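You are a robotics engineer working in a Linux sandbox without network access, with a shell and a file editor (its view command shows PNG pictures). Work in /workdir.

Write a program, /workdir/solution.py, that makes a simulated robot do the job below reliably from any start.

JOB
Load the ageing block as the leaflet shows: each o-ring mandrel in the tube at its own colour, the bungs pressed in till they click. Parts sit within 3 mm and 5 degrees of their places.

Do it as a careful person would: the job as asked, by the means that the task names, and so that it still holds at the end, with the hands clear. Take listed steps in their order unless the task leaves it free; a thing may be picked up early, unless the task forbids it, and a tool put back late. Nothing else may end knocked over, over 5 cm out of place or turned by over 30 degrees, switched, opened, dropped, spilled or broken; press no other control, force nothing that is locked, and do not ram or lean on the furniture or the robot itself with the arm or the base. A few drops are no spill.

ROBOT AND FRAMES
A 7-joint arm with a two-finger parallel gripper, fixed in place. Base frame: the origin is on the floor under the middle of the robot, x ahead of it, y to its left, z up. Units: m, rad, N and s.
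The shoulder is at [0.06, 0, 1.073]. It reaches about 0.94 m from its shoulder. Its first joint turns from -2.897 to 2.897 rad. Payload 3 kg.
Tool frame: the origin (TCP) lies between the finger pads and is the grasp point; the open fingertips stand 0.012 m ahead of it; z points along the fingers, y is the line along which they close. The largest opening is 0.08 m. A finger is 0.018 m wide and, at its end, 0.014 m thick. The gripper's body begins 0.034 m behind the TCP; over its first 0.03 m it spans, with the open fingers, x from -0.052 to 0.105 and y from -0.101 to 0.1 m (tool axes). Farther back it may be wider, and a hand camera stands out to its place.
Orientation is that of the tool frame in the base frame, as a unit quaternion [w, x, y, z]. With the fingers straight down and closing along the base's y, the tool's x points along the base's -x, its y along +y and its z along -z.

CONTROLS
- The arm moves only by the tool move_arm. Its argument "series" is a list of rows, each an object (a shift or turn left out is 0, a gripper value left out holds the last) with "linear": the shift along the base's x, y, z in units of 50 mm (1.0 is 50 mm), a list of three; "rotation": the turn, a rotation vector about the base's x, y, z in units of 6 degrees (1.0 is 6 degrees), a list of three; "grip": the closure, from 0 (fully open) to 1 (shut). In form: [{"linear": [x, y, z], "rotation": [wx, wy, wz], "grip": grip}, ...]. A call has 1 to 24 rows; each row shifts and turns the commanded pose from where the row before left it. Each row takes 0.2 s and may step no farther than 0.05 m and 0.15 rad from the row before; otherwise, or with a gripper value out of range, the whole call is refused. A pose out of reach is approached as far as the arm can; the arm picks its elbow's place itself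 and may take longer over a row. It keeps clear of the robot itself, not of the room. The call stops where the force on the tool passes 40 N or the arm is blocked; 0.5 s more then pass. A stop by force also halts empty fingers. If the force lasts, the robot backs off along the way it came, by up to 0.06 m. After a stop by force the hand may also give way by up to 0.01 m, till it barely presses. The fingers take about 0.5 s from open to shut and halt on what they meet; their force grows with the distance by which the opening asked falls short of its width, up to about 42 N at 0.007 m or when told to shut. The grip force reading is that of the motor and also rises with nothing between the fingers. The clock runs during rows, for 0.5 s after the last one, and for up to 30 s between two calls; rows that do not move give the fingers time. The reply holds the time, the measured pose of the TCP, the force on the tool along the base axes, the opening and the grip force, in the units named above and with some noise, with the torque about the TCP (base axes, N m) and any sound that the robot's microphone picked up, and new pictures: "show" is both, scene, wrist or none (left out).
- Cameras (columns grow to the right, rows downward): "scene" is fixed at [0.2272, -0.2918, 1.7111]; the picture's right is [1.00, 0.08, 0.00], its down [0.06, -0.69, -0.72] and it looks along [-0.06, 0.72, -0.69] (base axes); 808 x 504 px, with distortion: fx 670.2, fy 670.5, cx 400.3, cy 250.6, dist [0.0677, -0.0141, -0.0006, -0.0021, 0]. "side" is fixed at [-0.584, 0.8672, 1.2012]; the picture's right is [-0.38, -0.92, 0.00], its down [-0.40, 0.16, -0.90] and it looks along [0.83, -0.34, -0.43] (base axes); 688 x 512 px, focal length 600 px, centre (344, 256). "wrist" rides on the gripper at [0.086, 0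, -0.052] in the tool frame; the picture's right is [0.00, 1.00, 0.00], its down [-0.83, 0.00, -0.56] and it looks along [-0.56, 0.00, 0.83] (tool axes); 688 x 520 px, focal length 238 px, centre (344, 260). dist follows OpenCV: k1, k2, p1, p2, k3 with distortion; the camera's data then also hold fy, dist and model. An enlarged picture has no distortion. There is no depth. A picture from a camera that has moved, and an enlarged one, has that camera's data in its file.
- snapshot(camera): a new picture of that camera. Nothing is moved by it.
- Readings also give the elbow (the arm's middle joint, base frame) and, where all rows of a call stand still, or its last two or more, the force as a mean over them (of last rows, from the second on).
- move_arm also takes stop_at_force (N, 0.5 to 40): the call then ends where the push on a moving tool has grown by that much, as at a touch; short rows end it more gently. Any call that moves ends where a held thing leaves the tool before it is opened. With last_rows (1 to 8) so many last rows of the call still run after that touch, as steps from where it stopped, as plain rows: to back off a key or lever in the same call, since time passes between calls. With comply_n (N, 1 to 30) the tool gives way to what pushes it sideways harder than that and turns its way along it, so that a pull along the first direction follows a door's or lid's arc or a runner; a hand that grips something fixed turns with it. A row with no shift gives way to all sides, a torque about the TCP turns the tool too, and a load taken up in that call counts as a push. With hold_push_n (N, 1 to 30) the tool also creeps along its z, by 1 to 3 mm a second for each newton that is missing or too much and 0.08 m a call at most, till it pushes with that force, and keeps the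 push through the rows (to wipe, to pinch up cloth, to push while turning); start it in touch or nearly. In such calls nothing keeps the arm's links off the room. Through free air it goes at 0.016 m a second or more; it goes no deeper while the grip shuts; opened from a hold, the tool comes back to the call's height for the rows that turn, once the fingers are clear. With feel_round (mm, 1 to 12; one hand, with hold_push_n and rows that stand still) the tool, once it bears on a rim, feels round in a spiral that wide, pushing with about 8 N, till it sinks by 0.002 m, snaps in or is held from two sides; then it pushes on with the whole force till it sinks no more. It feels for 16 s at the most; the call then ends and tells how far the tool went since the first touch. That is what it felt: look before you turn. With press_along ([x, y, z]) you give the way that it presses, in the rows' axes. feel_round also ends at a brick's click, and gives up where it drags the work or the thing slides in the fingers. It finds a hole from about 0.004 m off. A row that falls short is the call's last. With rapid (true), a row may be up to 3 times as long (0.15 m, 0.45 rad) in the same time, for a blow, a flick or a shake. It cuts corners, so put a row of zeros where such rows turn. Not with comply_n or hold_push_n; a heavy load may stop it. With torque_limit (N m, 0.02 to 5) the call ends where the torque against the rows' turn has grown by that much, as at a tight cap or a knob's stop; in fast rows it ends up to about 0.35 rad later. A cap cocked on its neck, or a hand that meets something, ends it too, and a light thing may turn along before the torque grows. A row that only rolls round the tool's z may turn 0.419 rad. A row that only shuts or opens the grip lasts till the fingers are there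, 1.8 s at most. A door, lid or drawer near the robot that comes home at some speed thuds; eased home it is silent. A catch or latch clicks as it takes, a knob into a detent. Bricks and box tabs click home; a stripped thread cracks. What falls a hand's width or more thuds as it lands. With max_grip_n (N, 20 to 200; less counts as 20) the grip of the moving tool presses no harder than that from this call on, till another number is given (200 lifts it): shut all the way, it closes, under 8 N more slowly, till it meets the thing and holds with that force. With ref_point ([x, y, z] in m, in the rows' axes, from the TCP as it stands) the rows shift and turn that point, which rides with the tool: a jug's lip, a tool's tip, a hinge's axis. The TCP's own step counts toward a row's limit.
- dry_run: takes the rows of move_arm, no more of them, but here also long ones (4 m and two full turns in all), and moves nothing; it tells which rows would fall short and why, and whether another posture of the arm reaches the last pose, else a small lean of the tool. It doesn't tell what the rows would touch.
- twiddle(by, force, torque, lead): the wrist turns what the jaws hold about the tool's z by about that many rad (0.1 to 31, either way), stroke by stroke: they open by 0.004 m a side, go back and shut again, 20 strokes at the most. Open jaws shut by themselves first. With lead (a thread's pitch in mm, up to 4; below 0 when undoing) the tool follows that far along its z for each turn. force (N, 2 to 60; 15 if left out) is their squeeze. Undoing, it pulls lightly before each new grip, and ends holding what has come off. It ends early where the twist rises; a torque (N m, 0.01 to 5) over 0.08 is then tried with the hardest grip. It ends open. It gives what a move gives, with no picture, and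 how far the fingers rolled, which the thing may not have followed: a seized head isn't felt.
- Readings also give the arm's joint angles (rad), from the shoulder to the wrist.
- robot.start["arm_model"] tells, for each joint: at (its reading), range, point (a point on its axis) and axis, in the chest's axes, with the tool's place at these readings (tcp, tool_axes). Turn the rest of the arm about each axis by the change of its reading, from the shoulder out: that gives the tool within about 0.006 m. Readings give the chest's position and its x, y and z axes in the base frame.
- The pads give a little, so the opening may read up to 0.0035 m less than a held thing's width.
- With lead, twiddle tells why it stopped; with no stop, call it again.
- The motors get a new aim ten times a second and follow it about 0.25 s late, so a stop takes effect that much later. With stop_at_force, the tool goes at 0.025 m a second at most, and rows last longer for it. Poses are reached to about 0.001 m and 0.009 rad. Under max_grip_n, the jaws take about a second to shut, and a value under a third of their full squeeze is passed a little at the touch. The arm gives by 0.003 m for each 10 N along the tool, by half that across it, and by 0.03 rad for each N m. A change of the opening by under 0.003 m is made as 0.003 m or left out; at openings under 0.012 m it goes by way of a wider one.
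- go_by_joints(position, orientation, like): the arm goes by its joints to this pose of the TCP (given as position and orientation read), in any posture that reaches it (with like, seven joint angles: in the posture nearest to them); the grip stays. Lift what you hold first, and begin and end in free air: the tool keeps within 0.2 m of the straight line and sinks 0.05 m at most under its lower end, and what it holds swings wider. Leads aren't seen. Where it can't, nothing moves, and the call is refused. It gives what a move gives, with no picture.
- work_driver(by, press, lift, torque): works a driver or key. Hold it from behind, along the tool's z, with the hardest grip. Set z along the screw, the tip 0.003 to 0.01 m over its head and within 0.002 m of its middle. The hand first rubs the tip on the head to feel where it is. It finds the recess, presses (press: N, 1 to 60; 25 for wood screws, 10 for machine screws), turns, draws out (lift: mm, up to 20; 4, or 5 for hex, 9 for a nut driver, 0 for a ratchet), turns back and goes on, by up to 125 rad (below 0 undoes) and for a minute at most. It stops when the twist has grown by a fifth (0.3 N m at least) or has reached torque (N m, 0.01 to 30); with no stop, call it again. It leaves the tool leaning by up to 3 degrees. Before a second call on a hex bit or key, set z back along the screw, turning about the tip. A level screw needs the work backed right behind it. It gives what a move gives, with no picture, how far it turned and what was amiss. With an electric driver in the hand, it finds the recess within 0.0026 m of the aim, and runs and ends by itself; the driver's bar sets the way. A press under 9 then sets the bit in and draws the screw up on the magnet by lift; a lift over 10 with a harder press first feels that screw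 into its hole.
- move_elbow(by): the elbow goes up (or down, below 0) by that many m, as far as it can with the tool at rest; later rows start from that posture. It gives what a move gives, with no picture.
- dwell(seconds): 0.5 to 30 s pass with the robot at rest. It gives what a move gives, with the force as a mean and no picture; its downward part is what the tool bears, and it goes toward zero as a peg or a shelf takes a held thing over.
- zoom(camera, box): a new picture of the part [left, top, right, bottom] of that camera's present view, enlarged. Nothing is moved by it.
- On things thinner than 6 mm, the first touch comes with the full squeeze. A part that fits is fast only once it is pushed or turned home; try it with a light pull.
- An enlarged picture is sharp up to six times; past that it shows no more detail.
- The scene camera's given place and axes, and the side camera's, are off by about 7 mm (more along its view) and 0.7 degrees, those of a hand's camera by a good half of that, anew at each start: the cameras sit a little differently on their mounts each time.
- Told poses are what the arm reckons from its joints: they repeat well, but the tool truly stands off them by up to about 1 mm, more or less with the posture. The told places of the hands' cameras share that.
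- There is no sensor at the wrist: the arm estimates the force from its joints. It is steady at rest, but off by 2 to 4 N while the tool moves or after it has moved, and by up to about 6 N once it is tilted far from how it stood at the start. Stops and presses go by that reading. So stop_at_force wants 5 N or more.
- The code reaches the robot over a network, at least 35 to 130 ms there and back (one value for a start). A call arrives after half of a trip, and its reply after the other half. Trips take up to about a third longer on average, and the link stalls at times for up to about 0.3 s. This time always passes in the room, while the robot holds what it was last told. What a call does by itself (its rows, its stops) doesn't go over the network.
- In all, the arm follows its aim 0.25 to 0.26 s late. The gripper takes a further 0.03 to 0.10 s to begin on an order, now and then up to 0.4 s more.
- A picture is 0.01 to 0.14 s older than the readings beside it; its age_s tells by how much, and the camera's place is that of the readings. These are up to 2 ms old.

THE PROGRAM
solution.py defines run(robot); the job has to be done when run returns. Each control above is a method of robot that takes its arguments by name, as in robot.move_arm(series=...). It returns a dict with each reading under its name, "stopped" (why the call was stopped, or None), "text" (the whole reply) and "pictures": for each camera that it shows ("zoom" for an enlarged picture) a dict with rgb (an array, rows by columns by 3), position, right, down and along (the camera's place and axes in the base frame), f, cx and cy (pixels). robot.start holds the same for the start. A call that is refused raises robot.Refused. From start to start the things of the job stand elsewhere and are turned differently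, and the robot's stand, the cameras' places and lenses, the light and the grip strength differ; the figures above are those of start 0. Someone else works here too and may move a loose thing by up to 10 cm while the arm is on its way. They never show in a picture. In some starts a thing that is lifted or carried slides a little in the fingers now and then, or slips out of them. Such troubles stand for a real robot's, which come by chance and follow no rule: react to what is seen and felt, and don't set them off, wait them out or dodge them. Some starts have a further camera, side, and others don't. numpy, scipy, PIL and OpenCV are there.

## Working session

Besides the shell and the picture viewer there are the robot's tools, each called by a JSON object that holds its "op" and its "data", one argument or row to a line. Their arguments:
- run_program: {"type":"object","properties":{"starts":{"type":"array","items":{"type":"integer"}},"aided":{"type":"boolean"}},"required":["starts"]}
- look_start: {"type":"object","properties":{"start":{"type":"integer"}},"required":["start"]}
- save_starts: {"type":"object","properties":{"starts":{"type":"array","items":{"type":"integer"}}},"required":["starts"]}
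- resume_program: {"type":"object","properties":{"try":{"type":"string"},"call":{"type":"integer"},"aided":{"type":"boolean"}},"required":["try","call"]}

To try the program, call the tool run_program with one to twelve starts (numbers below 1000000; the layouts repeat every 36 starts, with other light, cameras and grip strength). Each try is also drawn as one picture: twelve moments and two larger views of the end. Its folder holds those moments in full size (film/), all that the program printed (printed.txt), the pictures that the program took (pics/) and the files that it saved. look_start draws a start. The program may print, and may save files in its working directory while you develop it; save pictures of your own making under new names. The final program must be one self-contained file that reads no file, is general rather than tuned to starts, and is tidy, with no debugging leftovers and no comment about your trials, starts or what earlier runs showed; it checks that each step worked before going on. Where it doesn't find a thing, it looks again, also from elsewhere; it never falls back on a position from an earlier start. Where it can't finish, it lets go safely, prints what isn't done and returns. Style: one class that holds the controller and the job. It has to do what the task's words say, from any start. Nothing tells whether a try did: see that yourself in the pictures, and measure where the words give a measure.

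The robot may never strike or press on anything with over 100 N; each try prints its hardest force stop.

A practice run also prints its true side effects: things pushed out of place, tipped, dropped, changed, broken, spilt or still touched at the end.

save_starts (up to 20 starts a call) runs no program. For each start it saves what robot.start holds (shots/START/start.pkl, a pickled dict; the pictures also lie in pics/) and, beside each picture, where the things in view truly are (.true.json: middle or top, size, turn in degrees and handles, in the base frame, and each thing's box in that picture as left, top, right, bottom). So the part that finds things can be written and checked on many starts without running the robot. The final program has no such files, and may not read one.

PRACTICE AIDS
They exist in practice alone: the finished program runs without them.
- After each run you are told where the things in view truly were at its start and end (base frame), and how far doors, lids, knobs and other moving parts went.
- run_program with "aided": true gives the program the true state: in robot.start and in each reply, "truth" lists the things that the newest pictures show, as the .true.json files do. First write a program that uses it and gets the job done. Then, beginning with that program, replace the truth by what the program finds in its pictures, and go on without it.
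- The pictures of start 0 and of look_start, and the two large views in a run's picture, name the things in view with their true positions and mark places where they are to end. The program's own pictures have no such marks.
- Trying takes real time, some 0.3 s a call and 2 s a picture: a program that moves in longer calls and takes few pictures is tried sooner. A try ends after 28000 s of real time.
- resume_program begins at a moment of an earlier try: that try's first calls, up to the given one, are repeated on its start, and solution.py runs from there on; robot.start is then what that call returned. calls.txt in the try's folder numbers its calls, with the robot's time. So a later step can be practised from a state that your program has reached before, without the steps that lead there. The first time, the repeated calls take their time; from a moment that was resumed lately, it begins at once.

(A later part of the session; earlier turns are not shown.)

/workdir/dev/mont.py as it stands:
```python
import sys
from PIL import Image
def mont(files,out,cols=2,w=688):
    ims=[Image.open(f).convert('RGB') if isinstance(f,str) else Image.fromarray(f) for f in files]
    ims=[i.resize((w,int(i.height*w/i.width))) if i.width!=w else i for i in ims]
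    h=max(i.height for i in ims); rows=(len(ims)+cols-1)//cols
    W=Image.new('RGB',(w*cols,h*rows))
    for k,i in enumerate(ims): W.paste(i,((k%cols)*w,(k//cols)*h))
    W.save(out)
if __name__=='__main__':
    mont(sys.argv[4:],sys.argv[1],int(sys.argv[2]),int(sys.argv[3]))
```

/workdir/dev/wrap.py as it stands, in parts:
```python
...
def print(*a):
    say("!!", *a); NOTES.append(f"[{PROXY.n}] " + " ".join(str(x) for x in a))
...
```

View /tmp/m.png

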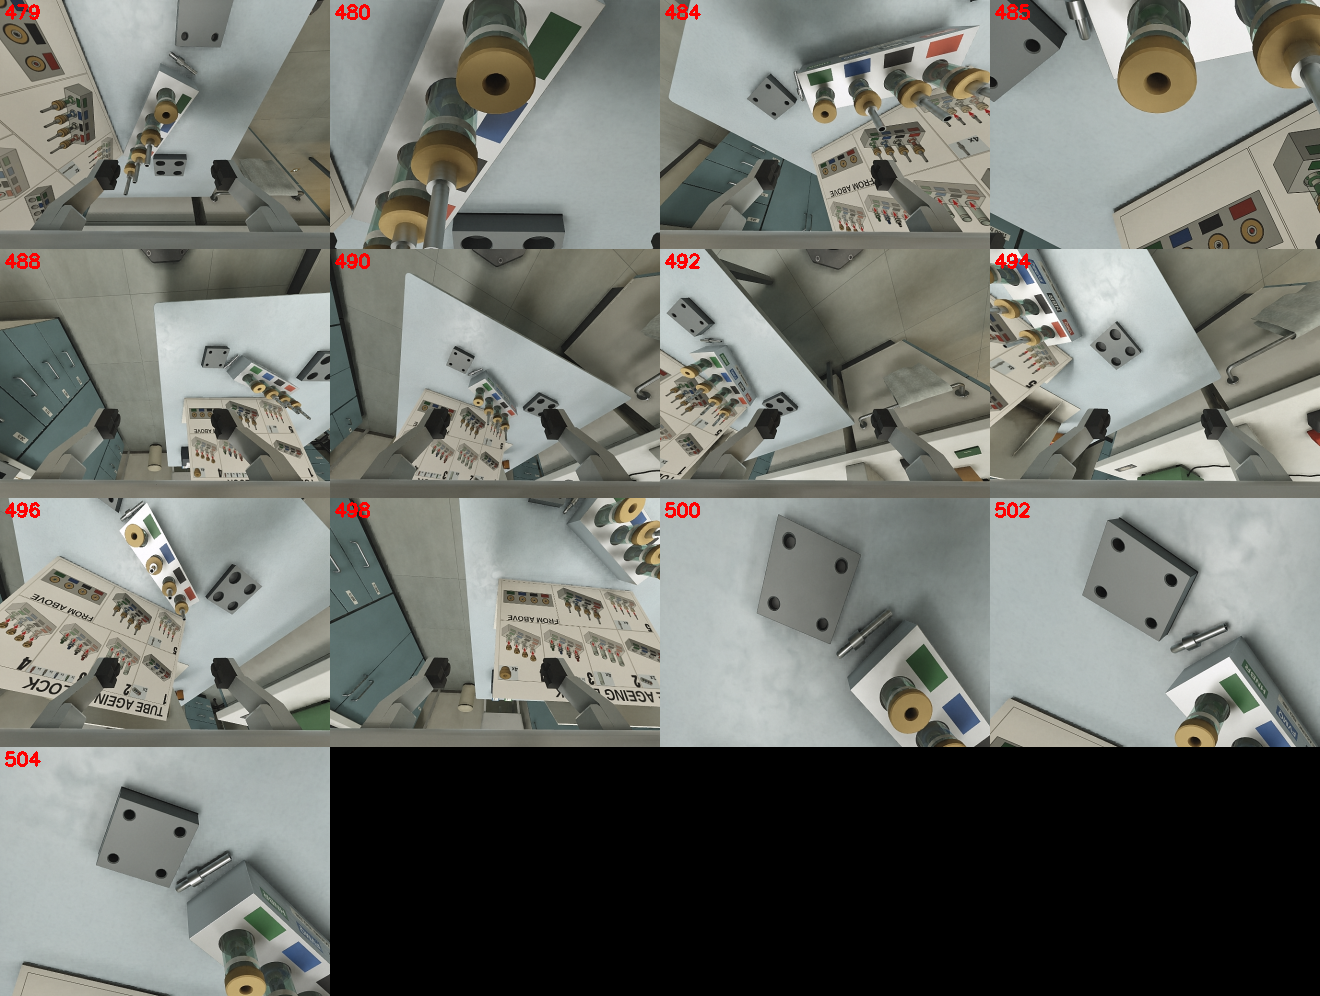

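```bash
cd /workdir && cmp solution.py final_v5.py && cmp solution.py runs/090_start296/solution.py && echo same && wc -l solution.py && ls && ls runs | tail -15 && ls -la runs/090_start292 runs/090_start292/film | head -60
```

```text
same
2023 solution.py
dev
final_v1.py
final_v2.py
final_v3.py
final_v4.py
final_v5.py
lay.py
mk.sh
pics
runs
shots
solution.py
src
src_old1
src_old2
src_old3
src_old4
src_old5
src_old6
src_old7
src_old8
src_old9
start0
089_start287
089_start288
089_start289
090_start290
090_start291
090_start292
090_start293
090_start294
090_start295
090_start296
090_start297
090_start298
090_start299
090_start300
090_start301
runs/090_start292:
total 1700
drwxr-xr-x   4 agent agent    4096 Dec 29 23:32 .
drwxr-xr-x 323 agent agent   12288 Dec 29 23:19 ..
-rw-r--r--   1 agent agent    8164 Jan  1  1970 calls.txt
drwxr-xr-x   2 agent agent    4096 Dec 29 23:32 film
-rw-r--r--   1 agent agent 1590166 Jan  1  1970 film.png
drwxr-xr-x   2 agent agent   12288 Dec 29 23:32 pics
-rw-r--r--   1 agent agent       0 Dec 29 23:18 printed.txt
-rw-r--r--   1 agent agent  104741 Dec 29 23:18 solution.py

runs/090_start292/film:
total 3308
drwxr-xr-x 2 agent agent   4096 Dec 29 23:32 .
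drwxr-xr-x 4 agent agent   4096 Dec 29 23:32 ..
-rw-r--r-- 1 agent agent 284727 Jan  1  1970 00_0s.png
-rw-r--r-- 1 agent agent 275501 Jan  1  1970 01_26s.png
-rw-r--r-- 1 agent agent 279189 Jan  1  1970 02_56s.png
-rw-r--r-- 1 agent agent 276751 Jan  1  1970 03_92s.png
-rw-r--r-- 1 agent agent 279381 Jan  1  1970 04_116s.png
-rw-r--r-- 1 agent agent 280509 Jan  1  1970 05_145s.png
-rw-r--r-- 1 agent agent 279322 Jan  1  1970 06_181s.png
-rw-r--r-- 1 agent agent 279573 Jan  1  1970 07_228s.png
-rw-r--r-- 1 agent agent 278579 Jan  1  1970 08_290s.png
-rw-r--r-- 1 agent agent 276880 Jan  1  1970 09_379s.png
-rw-r--r-- 1 agent agent 277499 Jan  1  1970 10_473s.png
-rw-r--r-- 1 agent agent 281338 Jan  1  1970 11_579s.png
```

```bash
cd /workdir && for s in 290 291 292 293 294 295 296 297 298 299 300 301; do echo "== $s"; tail -n 12 runs/090_start$s/printed.txt | cut -c1-220; done
```

```text
== 290
Setback: the tube slipped out of the fingers.
== 291
Setback: a tube holder isn't where it was.
== 292
== 293
Setback: the bung tipped in the tube's mouth.
== 294
== 295
== 296
Setback: the pipe slipped out of the fingers.
Setback: the pipe slipped out of the fingers.
Setback: no pipe can be reached.
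Setback: no pipe can be reached.
Setback: no pipe can be reached.
Setback: no pipe can be reached.
Setback: no pipe can be reached.
Setback: no pipe can be reached.
Setback: no pipe can be reached.
Not done: the green station, from its pipe on.
== 297
Setback: the tube slipped out of the fingers.
Setback: the pipe slipped out of the fingers.
== 298
== 299
== 300
Setback: the tube slipped out of the fingers.
== 301
```

```bash
cd /workdir; ls runs/090_start292/pics | tail -20; ls runs/090_start292/pics | wc -l; find runs/090_start292 -name '*true*' | head; tail -n 8 runs/090_start292/calls.txt; ls dev | head -80
```

```text
427_zoom.json
427_zoom.png
429_zoom.json
429_zoom.png
434_zoom.json
434_zoom.png
438_wrist.json
438_wrist.png
439_zoom.json
439_zoom.png
445_zoom.json
445_zoom.png
450_wrist.json
450_wrist.png
451_zoom.json
451_zoom.png
453_zoom.json
453_zoom.png
459_zoom.json
459_zoom.png
258
408 565.6 s zoom
409 567.4 s move_arm
410 568.6 s move_arm
411 571.4 s move_arm
412 572.8 s move_arm
413 574.8 s move_arm
414 574.8 s zoom
415 578.7 s move_arm
ba.py
base.py
bungs.sh
bungstats.py
bungstats2.py
cal.pkl
calruns.pkl
ed.py
fk.py
fpics.py
held.py
lib.py
lint.py
mkresume.py
mont.py
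p_look.py
pc.py
press.py
prof.py
show.py
states.pkl
states.py
t1.py
t10.py
t11.py
t12.py
t13.py
t14.py
t15.py
t2.py
t20.py
t21.py
t22.py
t23.py
t3.py
t30.py
t31.py
t32.py
t33.py
t4.py
t40.py
t41.py
t42.py
t43.py
t44.py
t45.py
t5.py
t50.py
t51.py
t52.py
t53.py
t54.py
t55.py
t56.py
t6.py
t60.py
t61.py
t62.py
t63.py
t64.py
t65.py
t66.py
t67.py
t68.py
t69.py
t7.py
t70.py
t71.py
t72.py
t73.py
t74.py
t75.py
t8.py
t9.py
t_edge.py
t_edge2.py
t_edge3.py
t_park.py
t_reach.py
t_shove.py
```

View /workdir/runs/090_start292/film.png

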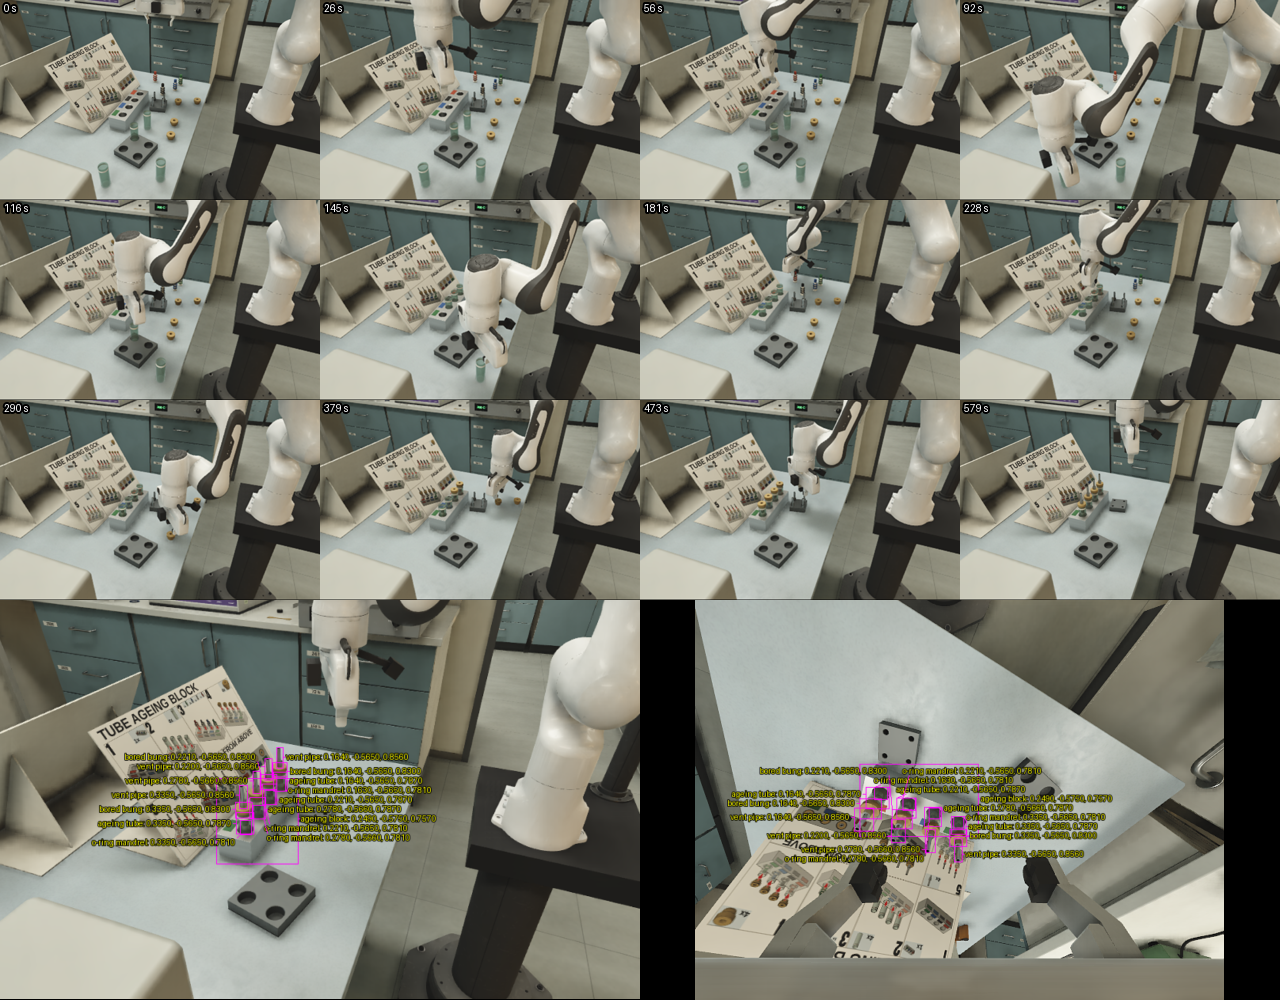

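```bash
cd /workdir && cat runs/090_start292/pics/459_zoom.json; echo; cat dev/fpics.py; grep -n "def " solution.py | sed -n 1,200p | cut -c1-130 | tail -70; sed -n 1,75p solution.py
```

```text
{"position": [0.3199, -0.4699, 0.9607], "right": [0.9846, 0.175, -0.0025], "down": [0.1228, -0.6805, 0.7224], "along": [0.1247, -0.7115, -0.6915], "f": 792.1, "cx": 364.0, "cy": 266.7, "age_s": 0.055}
# fpics.py RUN FIRST LAST out.png [cols] [w]: montage of the pictures of a final-build run between two calls
import sys,glob,os,cv2,numpy as np
sys.path.insert(0,'/workdir/dev')
from mont import mont
def pics(run):
    d=f'/workdir/runs/{run}'
    calls=[int(l.split()[0]) for l in open(d+'/calls.txt') if l.split()[-1] in('snapshot','zoom')]
    files=[f for f in sorted(glob.glob(d+'/pics/*.png'),key=lambda f:int(os.path.basename(f).split('_')[0])) if not os.path.basename(f).startswith('000')]
    assert len(files)==len(calls),(len(files),len(calls))
    return dict(zip(calls,files))
if __name__=='__main__':
    run,a,b,out=sys.argv[1],int(sys.argv[2]),int(sys.argv[3]),sys.argv[4]
    cols=int(sys.argv[5]) if len(sys.argv)>5 else 4; w=int(sys.argv[6]) if len(sys.argv)>6 else 340
    ims=[]
    for c,f in pics(run).items():
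        if a<=c<=b:
            im=cv2.imread(f)[:,:,::-1]; im=cv2.resize(im,(w,int(im.shape[0]*w/im.shape[1])),interpolation=cv2.INTER_AREA).copy()
            cv2.putText(im,str(c),(4,18),0,.6,(255,0,0),2); ims.append(im)
    mont(ims,out,cols,w)
1289:        def is_clear(tool):
1303:    def clear_mast(self):
1311:    def can_reach(self, poses):
1320:    def view_of(self, picture):
1326:    def look(self):
1329:    def zoom(self, middle, radius):
1339:    def go_over(self, angle, radius):
1344:    def look_from(self, angle, radius):
1348:    def circle(self, point):
1358:    def find_block(self, use_hints):
1375:    def tour(self, swing):
1383:    def calibrate_camera(self, wide_views):
1406:    def loaded(self, kind=None, station=None):
1410:    def solids(self):
1413:    def block_bounds(self):
1417:    def fit_loaded_block(self, view, pose, reach):
1424:    def measure_block(self, view):
1438:    def read_bench(self, views):
1456:    def find_holders(self, chart):
1459:        def may_stand(point):
1467:    def search(self, attempt):
1485:    def is_dead_end(self, point):
1488:    def inspect(self, point):
1499:    def spot_closely(self, views, point, kind, colour):
1523:    def missing(self):
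1530:    def spot_upright(self, chart, kind, colour):
1541:    def is_in_area(self, point):
1546:    def is_free(self, point):
1552:    def adopt(self, candidates):
1558:    def forget(self, part):
1561:    def floor_of(self, part):
1567:    def get_bearings(self, attempt):
1584:    def check_bench(self, view):
1597:    def measure(self, part, reach, share):
1610:    def zoom_on_seat(self, kind, station):
1613:    def is_seated(self, view, kind, station):
1629:    def is_at_station(self, kind, station):
1649:    def seat(self, kind, station):
1653:    def opening_for(self, kind, station):
1657:    def release_pose(self, kind, station, grip, yaw):
1665:    def placings(self, kind, station, grip):
1677:    def parking_spots(self, obstacles):
1687:    def parkings(self, kind, grip, obstacles):
1709:    def choose_grasp(self, kind, station):
1732:    def grasp_options(self, candidates, lean, station, tight):
1758:    def pick(self, part, hold, opening):
1762:        def grasp():
1788:    def put_down(self):
1812:    def fetch(self, kind, station):
1823:    def sight(self, point):
1834:    def find_entry(self, station):
1848:    def approach(self, station):
1865:    def over_seat(self, station):
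1869:    def is_in(self, station, depth=1.8 * MM):
1875:    def insert(self, station):
1892:    def press(self, station):
1897:        def twisted(angle, height=0.0):
1900:        def room(side):
1908:        def turn(begin, end, height):
1926:    def check_upright(self, station):
1935:    def draw_out(self, station):
1942:    def let_go(self, station):
1955:    def is_done(self, kind, station):
1958:    def recover(self, kind, station, attempt):
1972:    def load(self, attempt, kind, station):
1988:    def free_hand(self, attempt, station):
1994:    def withdraw(self, attempt):
1997:    def persist(self, tries, step, *arguments):
2007:    def do_job(self):
2022:def run(robot):
"""Loads the tube ageing block: tubes, mandrels by colour, bungs, vent pipes.

Everything is located with the hand camera, which is first calibrated on the block.
Parts are found by their colours and measured by fitting their outlines to edges.
Grasps and paths are chosen against a model of the hand and of what stands on the bench.
A pose is a 4 x 4 matrix; a part's frame has its origin in the foot and z along its axis.
"""
import functools
import itertools
from types import SimpleNamespace as Record

import cv2
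import numpy as np
from scipy.optimize import least_squares
from scipy.spatial import ConvexHull, KDTree
from scipy.spatial.transform import Rotation

MM = 0.001
DEG = np.pi / 180
UP = np.array([0.0, 0.0, 1.0])

# The robot.
SHOULDER = np.array([0.06, 0.0, 1.073])
CAMERA_MOUNT = np.array([0.086, 0.0, -0.052])
FULL_OPENING = 80 * MM
FINGERTIP, FINGER_WIDTH = 12 * MM, 18 * MM
WRIST_BEHIND, WRIST_ASIDE = 0.207, 0.088
WRIST_NEAREST, WRIST_REACH = 0.213, 0.705
WRIST_RANGE = (-100 * DEG, 190 * DEG)
ROW_SHIFT, ROW_TURN = 35 * MM, 0.12
GRASP_GAP, TIGHT_GAP, RELEASE_GAP = 16 * MM, 5 * MM, 8 * MM
LEANS = np.array([0, 12, -12, 24, -24, 32, -32, 39, -39, 45, -45, 50, -50]) * DEG

# The mast on the robot's stand, the hand's way round its back, and a pose with the elbow up to go on from.
MAST = np.array([-0.16, 0.155, 0.0])
ROUND_THE_MAST = ([-0.36, 0.33, 1.25], [-0.36, 0.05, 1.35], [-0.2, -0.08, 1.4], [0.06, -0.08, 1.4])
IN_FRONT = {"position": [0.51, 0.0, 1.19], "orientation": [0, 0, 1, 0], "like": [0, -0.35, 0, 2.1, 0, 1.35, 0]}

# The bench's height only guides the first look; the views from above clear the leaflet by this height.
USUAL_BENCH_HEIGHT = 0.73
OVERHEAD = 0.31

# The block; its frame lies in the middle of its top, with x along the stations.
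STATIONS = ("red", "black", "blue", "green")
BLOCK_SIZE = np.array([240, 75, 55]) * MM
STATION_X = (np.arange(4) - 1.5) * 57.2 * MM
HOLE_Y, HOLE_RADIUS = 9 * MM, 16.8 * MM
PATCH_Y, PATCH_SIZE = -23.5 * MM, np.array([38, 19]) * MM

# The leaflet's face: width, length up the slope, lean from the vertical.
LEAFLET_WIDTH, LEAFLET_LENGTH, LEAFLET_LEAN = 0.425, 0.303, 30 * DEG

# Which way each material's logarithmic RGB differs from a neutral grey.
TINTS = {
    "red": (0.8, -0.35, -0.45),
    "green": (-0.45, 0.8, -0.35),
    "blue": (-0.7, 0.0, 0.7),
    "black": (-0.4, -0.4, -0.4),
    "rubber": (0.6, 0.2, -0.8),
    "glass": (-0.8, 0.55, 0.25),
    "band": (0.5, 0.0, -0.5),
    "plain": (0.0, 0.0, 0.0),
}

# Colours as they differ from the bench's: brightness, red over green, yellow over blue; and their spread.
SHADE_AXES = np.array([[1 / 3, 1 / 3, 1 / 3], [1, -1, 0], [0.5, 0.5, -1]], np.float32)
SHADES = {
    "bench": ((-0.05, 0.0, 0.0), (0.2, 0.035, 0.045)),
    "card": ((-0.2, 0.075, 0.135), (0.5, 0.04, 0.055)),
    "slate": ((-0.6, 0.02, 0.04), (0.3, 0.04, 0.045)),
    "glass": ((-0.55, -0.16, 0.02), (0.4, 0.07, 0.08)),
    "rubber": ((-0.25, 0.18, 0.44), (0.35, 0.08, 0.14)),
    "red": ((-0.8, 0.65, 0.52), (0.7, 0.25, 0.22)),
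    "green": ((-0.9, -0.35, 0.2), (0.6, 0.17, 0.11)),
    "blue": ((-0.8, -0.22, -0.43), (0.6, 0.14, 0.2)),
```

```bash
cd /workdir && python3 - <<'E'
import glob,cv2,numpy as np,os
ims=[]
for s in range(290,302):
    f=sorted(glob.glob(f'runs/090_start{s}/pics/*_zoom.png'),key=lambda p:int(os.path.basename(p).split('_')[0]))[-1]
    im=cv2.imread(f); print(s,f,im.shape)
    im=cv2.resize(im,(480,360)); cv2.putText(im,str(s),(5,25),0,.9,(0,0,255),2); ims.append(im)
cv2.imwrite('/tmp/lastzoom.png',np.vstack([np.hstack(ims[i:i+4]) for i in (0,4,8)]))
E
```

```text
290 runs/090_start290/pics/503_zoom.png (520, 688, 3)
291 runs/090_start291/pics/498_zoom.png (520, 688, 3)
292 runs/090_start292/pics/459_zoom.png (520, 688, 3)
293 runs/090_start293/pics/526_zoom.png (520, 688, 3)
294 runs/090_start294/pics/465_zoom.png (520, 688, 3)
295 runs/090_start295/pics/475_zoom.png (520, 688, 3)
296 runs/090_start296/pics/1217_zoom.png (520, 688, 3)
297 runs/090_start297/pics/514_zoom.png (520, 688, 3)
298 runs/090_start298/pics/446_zoom.png (520, 688, 3)
299 runs/090_start299/pics/444_zoom.png (520, 688, 3)
300 runs/090_start300/pics/482_zoom.png (520, 688, 3)
301 runs/090_start301/pics/440_zoom.png (520, 688, 3)
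```

View /tmp/lastzoom.png

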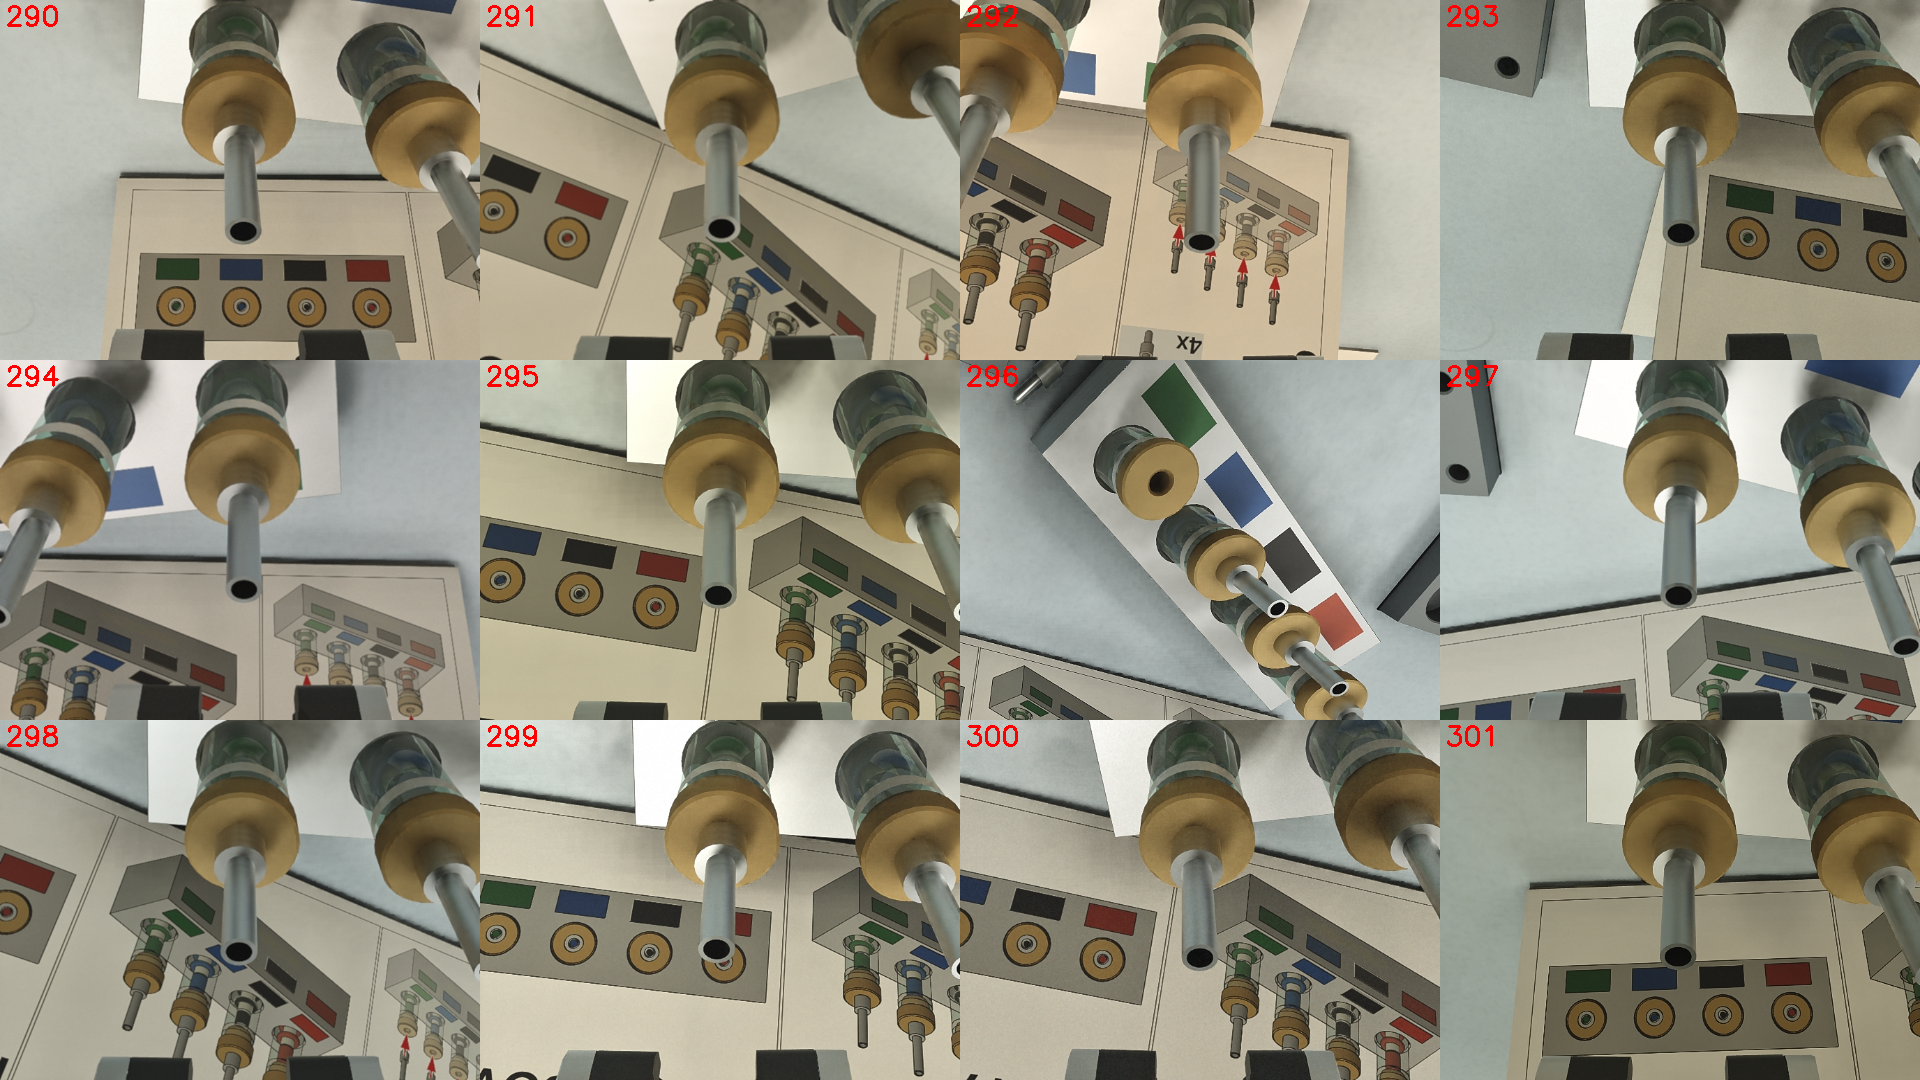

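```bash
cd /workdir && sed -n 75,470p solution.py
```

```text
    "blue": ((-0.8, -0.22, -0.43), (0.6, 0.14, 0.2)),
    "black": ((-1.6, 0.05, 0.06), (0.55, 0.1, 0.1)),
}

# The square holders of tubes and pipes, each with four holes; `floor` is the height of a part's foot in a hole.
HOLDERS = {
    "tube": Record(width=110 * MM, pitch=62 * MM, floor=4 * MM),
    "pipe": Record(width=70 * MM, pitch=46 * MM, floor=5 * MM),
}
HOLDER_HEIGHT = 22 * MM

# The grid on which views of the bench are compared, and that of the places where a lost part is looked for.
CELL, SEARCH_PITCH = 3 * MM, 0.17

# The sideways nudges to try in setting a part in, along the tool's x and y.
NUDGES = np.array([(0, 0), (0, 0), (2, 0), (-2, 0), (0, 2), (0, -2), (4, 0), (-4, 0)]) * MM

# The tilt from which a part is too far from upright to go in.
ASKEW = 8 * DEG

# How far a bung is twisted, and how high over its seat; then each push's forces, and how far it goes on after them.
TWIST, TWIST_HEIGHT = 85 * DEG, 6 * MM
PUSHES = (((16, 25), 0.0), ((16, 25, 30), 0.0), ((16, 25, 30), 2 * MM), ((16, 25, 30), 3.5 * MM))

# The shares of its width that a bung may keep in the grip: squeezed to under that opening, and sprung back.
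SQUEEZED_OPENING, SQUEEZED, SPRUNG = 28.3 * MM, (0.755, 0.785, 0.815, 0.845), (0.98,)


def o_ring(height):
    """Profile corners of one ring on a mandrel, and of the stem above it."""
    corners = [(9 + 2.4 * np.sin(angle), height - 2.4 * np.cos(angle), "own") for angle in np.arange(-1, 8) * 30 * DEG]
    return [(6.8, height - 1, "own"), *corners, (6.8, height + 1, "plain")]


# The parts are turned shapes, listed in the leaflet's order. A profile runs from the foot to the top:
# radius and height in mm, and the material from there on ("own" is a mandrel's colour).
# hold, width: how far from the foot the fingers take it, and how wide it is there.
# entry, seat: over the block's top, the rim that the foot passes and where the foot ends up.
# body, core: heights at which its shade shows, and within what radius.
# falls: the tilts in degrees at which it may lie. rights: those from which it stands up when let go.
# askew: the tilt up to which it may get stuck in its opening.
KINDS = {
    "tube": Record(
        profile=[(0, 0, "glass"), (14, 0, "glass"), (15, 1.5, "glass"), (15, 73, "band"), (15, 79, "glass"),
                 (15, 85, "glass"), (0, 85, "glass")],
        length=85 * MM, radius=15 * MM, hold=76 * MM, width=30 * MM, entry=0.0, seat=-40 * MM,
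        shade="glass", body=np.array([12, 30, 48, 66]) * MM, core=12 * MM,
        falls=(90, 180), rights=(0,), askew=30),
    "mandrel": Record(
        profile=[(0, 0, "plain"), (11, 0, "plain"), (12, 1, "plain"), (12, 4.5, "plain"), (6.8, 4.5, "plain"),
                 *o_ring(14.5), *o_ring(26.5), *o_ring(38.5), (6.8, 48, "own"), (6.95, 48.2, "own"),
                 (6.95, 63, "own"), (6.05, 64, "own"), (0, 64, "own")],
        length=64 * MM, radius=12 * MM, hold=62 * MM, width=14 * MM, entry=45 * MM, seat=-36 * MM,
        shade=None, body=np.array([27, 39, 52, 62]) * MM, core=6 * MM,
        falls=(91, 180), rights=(0,), askew=0),
    "bung": Record(
        profile=[(0, 0, "rubber"), (11, 0, "rubber"), (12.7, 6, "rubber"), (12.7, 12.5, "rubber"),
                 (16.5, 12.5, "rubber"), (16.5, 23, "rubber"), (15.6, 24, "rubber"), (5.65, 24, "rubber"),
                 (4.4, 20, "rubber"), (4.4, 5, "rubber"), (0, 5, "rubber")],
        length=24 * MM, radius=16.5 * MM, hold=22 * MM, width=33 * MM, entry=45 * MM, seat=33 * MM,
        shade="rubber", body=np.array([22]) * MM, core=15 * MM,
        falls=(90, 70, 180), rights=(0, 10, 20), askew=55),
    "pipe": Record(
        profile=[(0, 0, "plain"), (3.2, 0, "plain"), (4, 1.2, "plain"), (4, 17, "plain"), (7, 17, "plain"),
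                 (7, 28, "plain"), (4, 28, "plain"), (4, 62, "plain"), (2.9, 62, "black"), (2.9, 50, "black"),
                 (0, 50, "black")],
        length=62 * MM, radius=7 * MM, hold=52 * MM, width=8 * MM, entry=57 * MM, seat=40 * MM,
        shade="slate", body=np.array([23, 40, 55]) * MM, core=4 * MM,
        falls=(93, 82), rights=(), askew=36),
}

# The least edge support for a part seen from afar, in a search, from close by and in its seat;
# and by how much another pose in the fingers has to fit better to count as a slide.
SURE = {
    "tube": Record(afar=0.3, found=0.27, close=0.28, seated=0.3, slid=0.1),
    "mandrel": Record(afar=0.5, found=0.4, close=0.45, seated=0.27, slid=0.06),
    "bung": Record(afar=0.66, found=0.52, close=0.55, seated=0.5, slid=0.11),
    "pipe": Record(afar=0.36, found=0.42, close=0.5, seated=0.45, slid=0.1),
}


def make_pose(position, turn=(0.0, 0.0, 0.0)):
    """The pose with this position and rotation (a matrix or a rotation vector)."""
    pose = np.eye(4)
    pose[:3, :3] = turn if np.ndim(turn) == 2 else Rotation.from_rotvec(turn).as_matrix()
    pose[:3, 3] = position
    return pose


def raised(pose, height):
    return make_pose(UP * height) @ pose


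def apply(pose, points):
    return np.asarray(points) @ pose[:3, :3].T + pose[:3, 3]


def unit(vectors):
    vectors = np.asarray(vectors, float)
    return vectors / (np.linalg.norm(vectors, axis=-1, keepdims=True) + 1e-12)


def is_among(point, places, within):
    return any(np.linalg.norm(point - place) < within for place in places)


def wrap(angle):
    return (angle + np.pi) % (2 * np.pi) - np.pi


def heading(angle):
    return np.stack([np.cos(angle), np.sin(angle), np.zeros_like(angle)], axis=-1)


def bearing(point):
    """The direction in which a point lies from the shoulder."""
    return np.arctan2(point[1] - SHOULDER[1], point[0] - SHOULDER[0])


def polar(point):
    """A point's bearing, and its level distance from the shoulder."""
    return bearing(point), np.hypot(*(point - SHOULDER)[:2])


def tool_axes(yaw, lean=0.0):
    """Fingers down and the camera towards yaw; a lean tips the fingers away from the camera."""
    x = heading(yaw)
    upright = np.column_stack([x, np.cross(-UP, x), -UP])
    return upright @ Rotation.from_rotvec([0, -lean, 0]).as_matrix()


def lattice(*axes):
    """All combinations of the given values, one to a row."""
    return np.stack(np.meshgrid(*axes, indexing="ij"), axis=-1).reshape(-1, len(axes))


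def span(reach, step):
    count = int(round(reach / step))
    return np.arange(-count, count + 1) * step


def make_view(picture):
    """A picture with its camera; `log` holds the logarithm of its colours, `screens` the boxes that hide things."""
    return Record(
        log=np.log(picture["rgb"].astype(np.float32) + 12),
        eye=np.array(picture["position"], float),
        axes=np.array([picture["right"], picture["down"], picture["along"]], float),
        focal=picture["f"],
        centre=np.array([picture["cx"], picture["cy"]]) - 0.5,
        radial=np.array(picture.get("dist", (0.0, 0.0)))[:2],
        tool=None,
        screens=[],
        slopes={},
    )


def project(view, points):
    """Pixel coordinates; far outside the picture for points behind the camera."""
    local = (points - view.eye) @ view.axes.T
    flat = local[..., :2] / np.maximum(local[..., 2:], 1e-3)
    if view.radial.any():
        r2 = np.minimum((flat**2).sum(-1, keepdims=True), 1.0)
        flat = flat * (1 + view.radial[0] * r2 + view.radial[1] * r2**2)
    return np.where(local[..., 2:] > 1e-3, flat * view.focal + view.centre, -1e4)


def pixel_size(view, point):
    return max((point - view.eye) @ view.axes[2], 0.02) / view.focal


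def in_picture(view, pixels, margin=1):
    height, width = view.log.shape[:2]
    return ((pixels > margin) & (pixels < (width - 1 - margin, height - 1 - margin))).all(-1)


def sample(image, pixels):
    """The image's values at pixels of any shape; zero outside it."""
    flat = np.clip(pixels.reshape(-1, 2), -1e4, 1e4).astype(np.float32)
    padded = np.resize(flat, (len(flat) // 1024 + 1, 1024, 2))
    values = cv2.remap(image, padded, None, cv2.INTER_LINEAR)
    return values.reshape(-1, *image.shape[2:])[: len(flat)].reshape(*pixels.shape[:-1], *image.shape[2:])


def ramp(value, low, high):
    return np.clip((value - low) / (high - low), 0, 1)


def peaks(score, floor, distance):
    """Indices of a map's local maxima over the floor, best first."""
    size = 2 * distance + 1
    tops = cv2.dilate(score.astype(np.float32), np.ones((size, size), np.uint8))
    found = np.argwhere((score.astype(np.float32) >= tops) & (score > floor))
    kept = []
    for index in found[np.argsort(-score[tuple(found.T)])]:
        if all(np.abs(index - other).max() > distance for other in kept):
            kept.append(index)
    return kept


def block_likeness(view, poses):
    """How well the four patches stand out, each in its colour, from a pale top at each pose."""
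    inside = lattice([-11 * MM, 0, 11 * MM], [-3 * MM, 3 * MM], [0.0])
    beside = lattice([-27.5 * MM, 27.5 * MM], [-3 * MM, 3 * MM], [0.0])
    patches = lattice(STATION_X, [PATCH_Y], [0.0])[:, None] + np.vstack([inside, beside])
    points = np.einsum("nij,ksj->nksi", poses[:, :3, :3], patches) + poses[:, None, None, :3, 3]
    pixels = project(view, points)
    colours = sample(view.log, pixels)
    step = colours[:, :, : len(inside)] - colours[:, :, len(inside):].mean(2, keepdims=True)
    tinted = (step * np.array([TINTS[name] for name in STATIONS])[:, None]).sum(-1)
    likeness = ramp(tinted, 0.05, 0.45) * ramp(-step.mean(-1), 0.1, 0.4)
    return (likeness.mean(2) * in_picture(view, pixels).all(2)).prod(1) ** 0.25


def spot_block(view, height):
    """The likeliest pose of the block's top in one picture, and its likeness."""
    xs = ys = span(1.0, 5 * MM)
    cells = lattice(xs, ys, [height])
    blueness = sample(view.log, project(view, cells)) @ TINTS["blue"]
    blueness = cv2.blur(blueness.reshape(len(xs), len(ys)).astype(np.float32), (3, 3))
    blueness -= cv2.blur(blueness, (15, 15))
    spots = [np.array([xs[i], ys[j], height]) for i, j in peaks(blueness, 0.1, 3)[:40]]
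    blue_patch = make_pose([-STATION_X[STATIONS.index("blue")], -PATCH_Y, 0])
    turns = np.array([make_pose([0, 0, 0], UP * yaw) @ blue_patch for yaw in np.arange(0, 360, 2) * DEG])
    best = (0.0, None)
    for spot in spots:
        poses = np.concatenate([make_pose(spot + shift) @ turns for shift in lattice(*[span(4 * MM, 4 * MM)] * 2, [0])])
        likeness = block_likeness(view, poses)
        if likeness.max() > best[0]:
            best = (likeness.max(), poses[likeness >= 0.98 * likeness.max()].mean(0))
    if best[1] is None:
        return best
    return best[0], make_pose(best[1][:3, 3], UP * np.arctan2(best[1][1, 0], best[1][0, 0]))


def make_box(pose, low, high):
    """A box by its corners in the frame of a pose; with rows of corners, several boxes."""
    return Record(pose=pose, low=np.array(low, float), high=np.array(high, float))


def hand_box(tool, opening, rows=slice(None)):
    """The hand as boxes, or some of them. The fingers come last."""
    gap = opening / 2 / MM
    boxes = np.array([
        [(-22, -102, -75), (22, 102, -34)],
        [(-33, -102, -122), (33, 102, -75)],
        [(-53, -18, -88), (-22, 18, -41)],
        [(65, -22, -88), (117, 22, -40)],
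        [(22, -8, -102), (75, 8, -68)],
        [(-80, -85, -260), (80, 85, -104)],
        [(-11, gap, -34), (11, gap + 27, -14)],
        [(-11, -gap - 27, -34), (11, -gap, -14)],
        [(-10, gap, -14), (10, gap + 19, -5)],
        [(-10, -gap - 19, -14), (10, -gap, -5)],
        [(-9, gap, -5), (9, gap + 14, 12)],
        [(-9, -gap - 14, -5), (9, -gap, 12)],
    ]) * MM
    return make_box(tool, boxes[rows, 0], boxes[rows, 1])


def tip_box(tool, opening):
    return hand_box(tool, opening, slice(-2, None))


def jaw_box(tool, opening):
    """The room between the fingers."""
    corner = np.array([FINGER_WIDTH / 2 + 1 * MM, opening / 2, FINGERTIP])
    return make_box(tool, [-corner - UP * 2 * FINGERTIP], [corner])


def hand_view(picture, tool, opening, mount):
    """A view of the hand camera, placed by the tool's pose and the calibrated mount."""
    view = make_view(picture)
    view.tool, view.opening, view.told_axes = tool, opening, view.axes
    aim_view(view, mount)
    return view


def aim_view(view, mount):
    view.eye = apply(view.tool, CAMERA_MOUNT + mount[:3])
    view.axes = Rotation.from_rotvec(mount[3:]).as_matrix() @ view.told_axes


def hidden_by(view, box, points):
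    """Which points have the box between them and the eye."""
    to_box = np.linalg.inv(box.pose)
    eye = apply(to_box, view.eye)
    rays = (apply(to_box, points) - eye)[..., None, :]
    rays = np.where(np.abs(rays) < 1e-9, 1e-9, rays)
    first, second = (box.low - eye) / rays, (box.high - eye) / rays
    enter, leave = np.minimum(first, second).max(-1), np.maximum(first, second).min(-1)
    return ((enter < leave) & (enter > 0) & (enter < 1)).any(-1)


def hidden_by_hand(view, points):
    if view.tool is None:
        return np.zeros(points.shape[:-1], bool)
    hand = hand_box(view.tool, view.opening + 3 * MM, [0, 6, 7, 8, 9, 10, 11])
    return hidden_by(view, make_box(view.tool, hand.low - 1 * MM, hand.high + 1 * MM), points)


def make_edges(points, along, outward, tint, weight):
    """Edge samples: place, direction, the side to which the tint fades (no tint: any contrast)."""
    count = len(points)
    return Record(points=np.asarray(points, float), along=np.broadcast_to(along, (count, 3)),
                  outward=np.broadcast_to(outward, (count, 3)), tint=np.broadcast_to(tint, (count, 3)),
                  weight=np.broadcast_to(weight, (count,)))


def join_edges(groups):
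    return Record(**{key: np.concatenate([vars(group)[key] for group in groups]) for key in vars(groups[0])})


def some_edges(edges, keep):
    return Record(**{key: value[keep] for key, value in vars(edges).items()})


def unhidden(view, edges, pose, floor=0.0):
    """The edges that are in the picture, not behind the hand or a screen and not under the height `floor`."""
    points = apply(pose, edges.points)
    shows = (points[:, 2] > floor) & in_picture(view, project(view, points), 4) & ~hidden_by_hand(view, points)
    for box in view.screens:
        shows &= ~hidden_by(view, box, points)
    return some_edges(edges, shows)


def rectangle_edges(middle, size, count, tint, weight):
    """The border of a level rectangle, with so many samples to a side."""
    steps = np.linspace(-0.43, 0.43, count)[:, None]
    return join_edges([make_edges((outward / 2 + steps * np.cross(UP, outward)) * [*size, 0] + middle,
                                  np.cross(UP, outward), outward, tint, weight)
                       for outward in heading(np.arange(4) * 90 * DEG)])


def hole_edges(middle, radius, count, weight):
    radial = heading(np.linspace(0, 2 * np.pi, count, endpoint=False))
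    return make_edges(middle + radial * radius, np.cross(UP, radial), radial, unit(TINTS["black"]), weight)


def block_edges(holes=range(4)):
    """The borders of the patches and of the given holes; with holes missing, that of the top as well."""
    groups = [rectangle_edges([x, PATCH_Y, 0], PATCH_SIZE, 9, unit(TINTS["black"]), 1.0) for x in STATION_X]
    groups += [hole_edges([STATION_X[index], HOLE_Y, 0], HOLE_RADIUS, 24, 0.5) for index in holes]
    if len(holes) < 4:
        groups.append(rectangle_edges(np.zeros(3), BLOCK_SIZE[:2], 20, np.zeros(3), 0.4))
    return join_edges(groups)


def edge_normals(view, edges, pose):
    """Where the edges lie in the picture, and their outward normals there."""
    pixels = project(view, apply(pose, edges.points))
    along = unit(project(view, apply(pose, edges.points + 1e-4 * edges.along)) - pixels)
    normals = along[:, ::-1] * [1, -1]
    outward = project(view, apply(pose, edges.points + 1e-4 * edges.outward)) - pixels
    return pixels, normals * np.where((outward * normals).sum(-1, keepdims=True) < 0, -1, 1)


def contrast(view, blur, pixels, normals, tint):
    """The colour step across and along the expected edges, at a blur given in pixels."""
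    blur = round(max(blur, 0.8) * 4) / 4
    if blur not in view.slopes:
        smooth = cv2.GaussianBlur(view.log, (0, 0), blur)
        gain = np.hypot(blur, 1.0) * 2.5 / 8
        view.slopes[blur] = [cv2.Sobel(smooth, -1, *order, scale=gain) for order in ((1, 0), (0, 1))]
    right, down = (sample(slope, pixels) for slope in view.slopes[blur])
    nx, ny = normals[..., :1].astype(np.float32), normals[..., 1:].astype(np.float32)
    tinted = tint.any(-1)
    steps = []
    for step in (-right * nx - down * ny, right * ny - down * nx):
        steps.append(np.where(tinted, np.einsum("...c,...c", step, tint.astype(np.float32)),
                              0.4 * np.sqrt(np.einsum("...c,...c", step, step))))
    return np.maximum(steps[0], 0), steps[1]


def edge_support(view, edges, poses, blur):
    """For each of some nearby poses, the share of the edges that the picture bears out."""
    middle = poses[len(poses) // 2]
    _, normals = edge_normals(view, edges, middle)
    blur = blur / pixel_size(view, apply(middle, edges.points.mean(0)))
    shares = []
    for chunk in np.array_split(poses, len(poses) // 500 + 1):
        pixels = project(view, edges.points @ chunk[:, :3, :3].transpose(0, 2, 1) + chunk[:, None, :3, 3])
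        across, along = contrast(view, blur, pixels, normals, edges.tint)
        shares.append(across**2 / (across**2 + 4 * along**2 + 0.04**2) @ edges.weight)
    return np.concatenate(shares) / edges.weight.sum()


def find_edges(view, edges, pose, reach):
    """The nearest strong edge within reach of each sample: pixels, normals and trust."""
    pixels, normals = edge_normals(view, edges, pose)
    size = pixel_size(view, apply(pose, edges.points.mean(0)))
    reach = max(reach / size, 1.5)
    steps = np.arange(-np.ceil(reach) - 1, np.ceil(reach) + 2)
    line = pixels[:, None] + steps[:, None] * normals[:, None]
    across, along = contrast(view, 0.2 * MM / size, line, normals[:, None], edges.tint[:, None])
    before, here, after = across[:, :-2], across[:, 1:-1], across[:, 2:]
    trust = (here >= before) * (here > after) * here**2 / (here**2 + 4 * along[:, 1:-1] ** 2 + 0.05**2)
```

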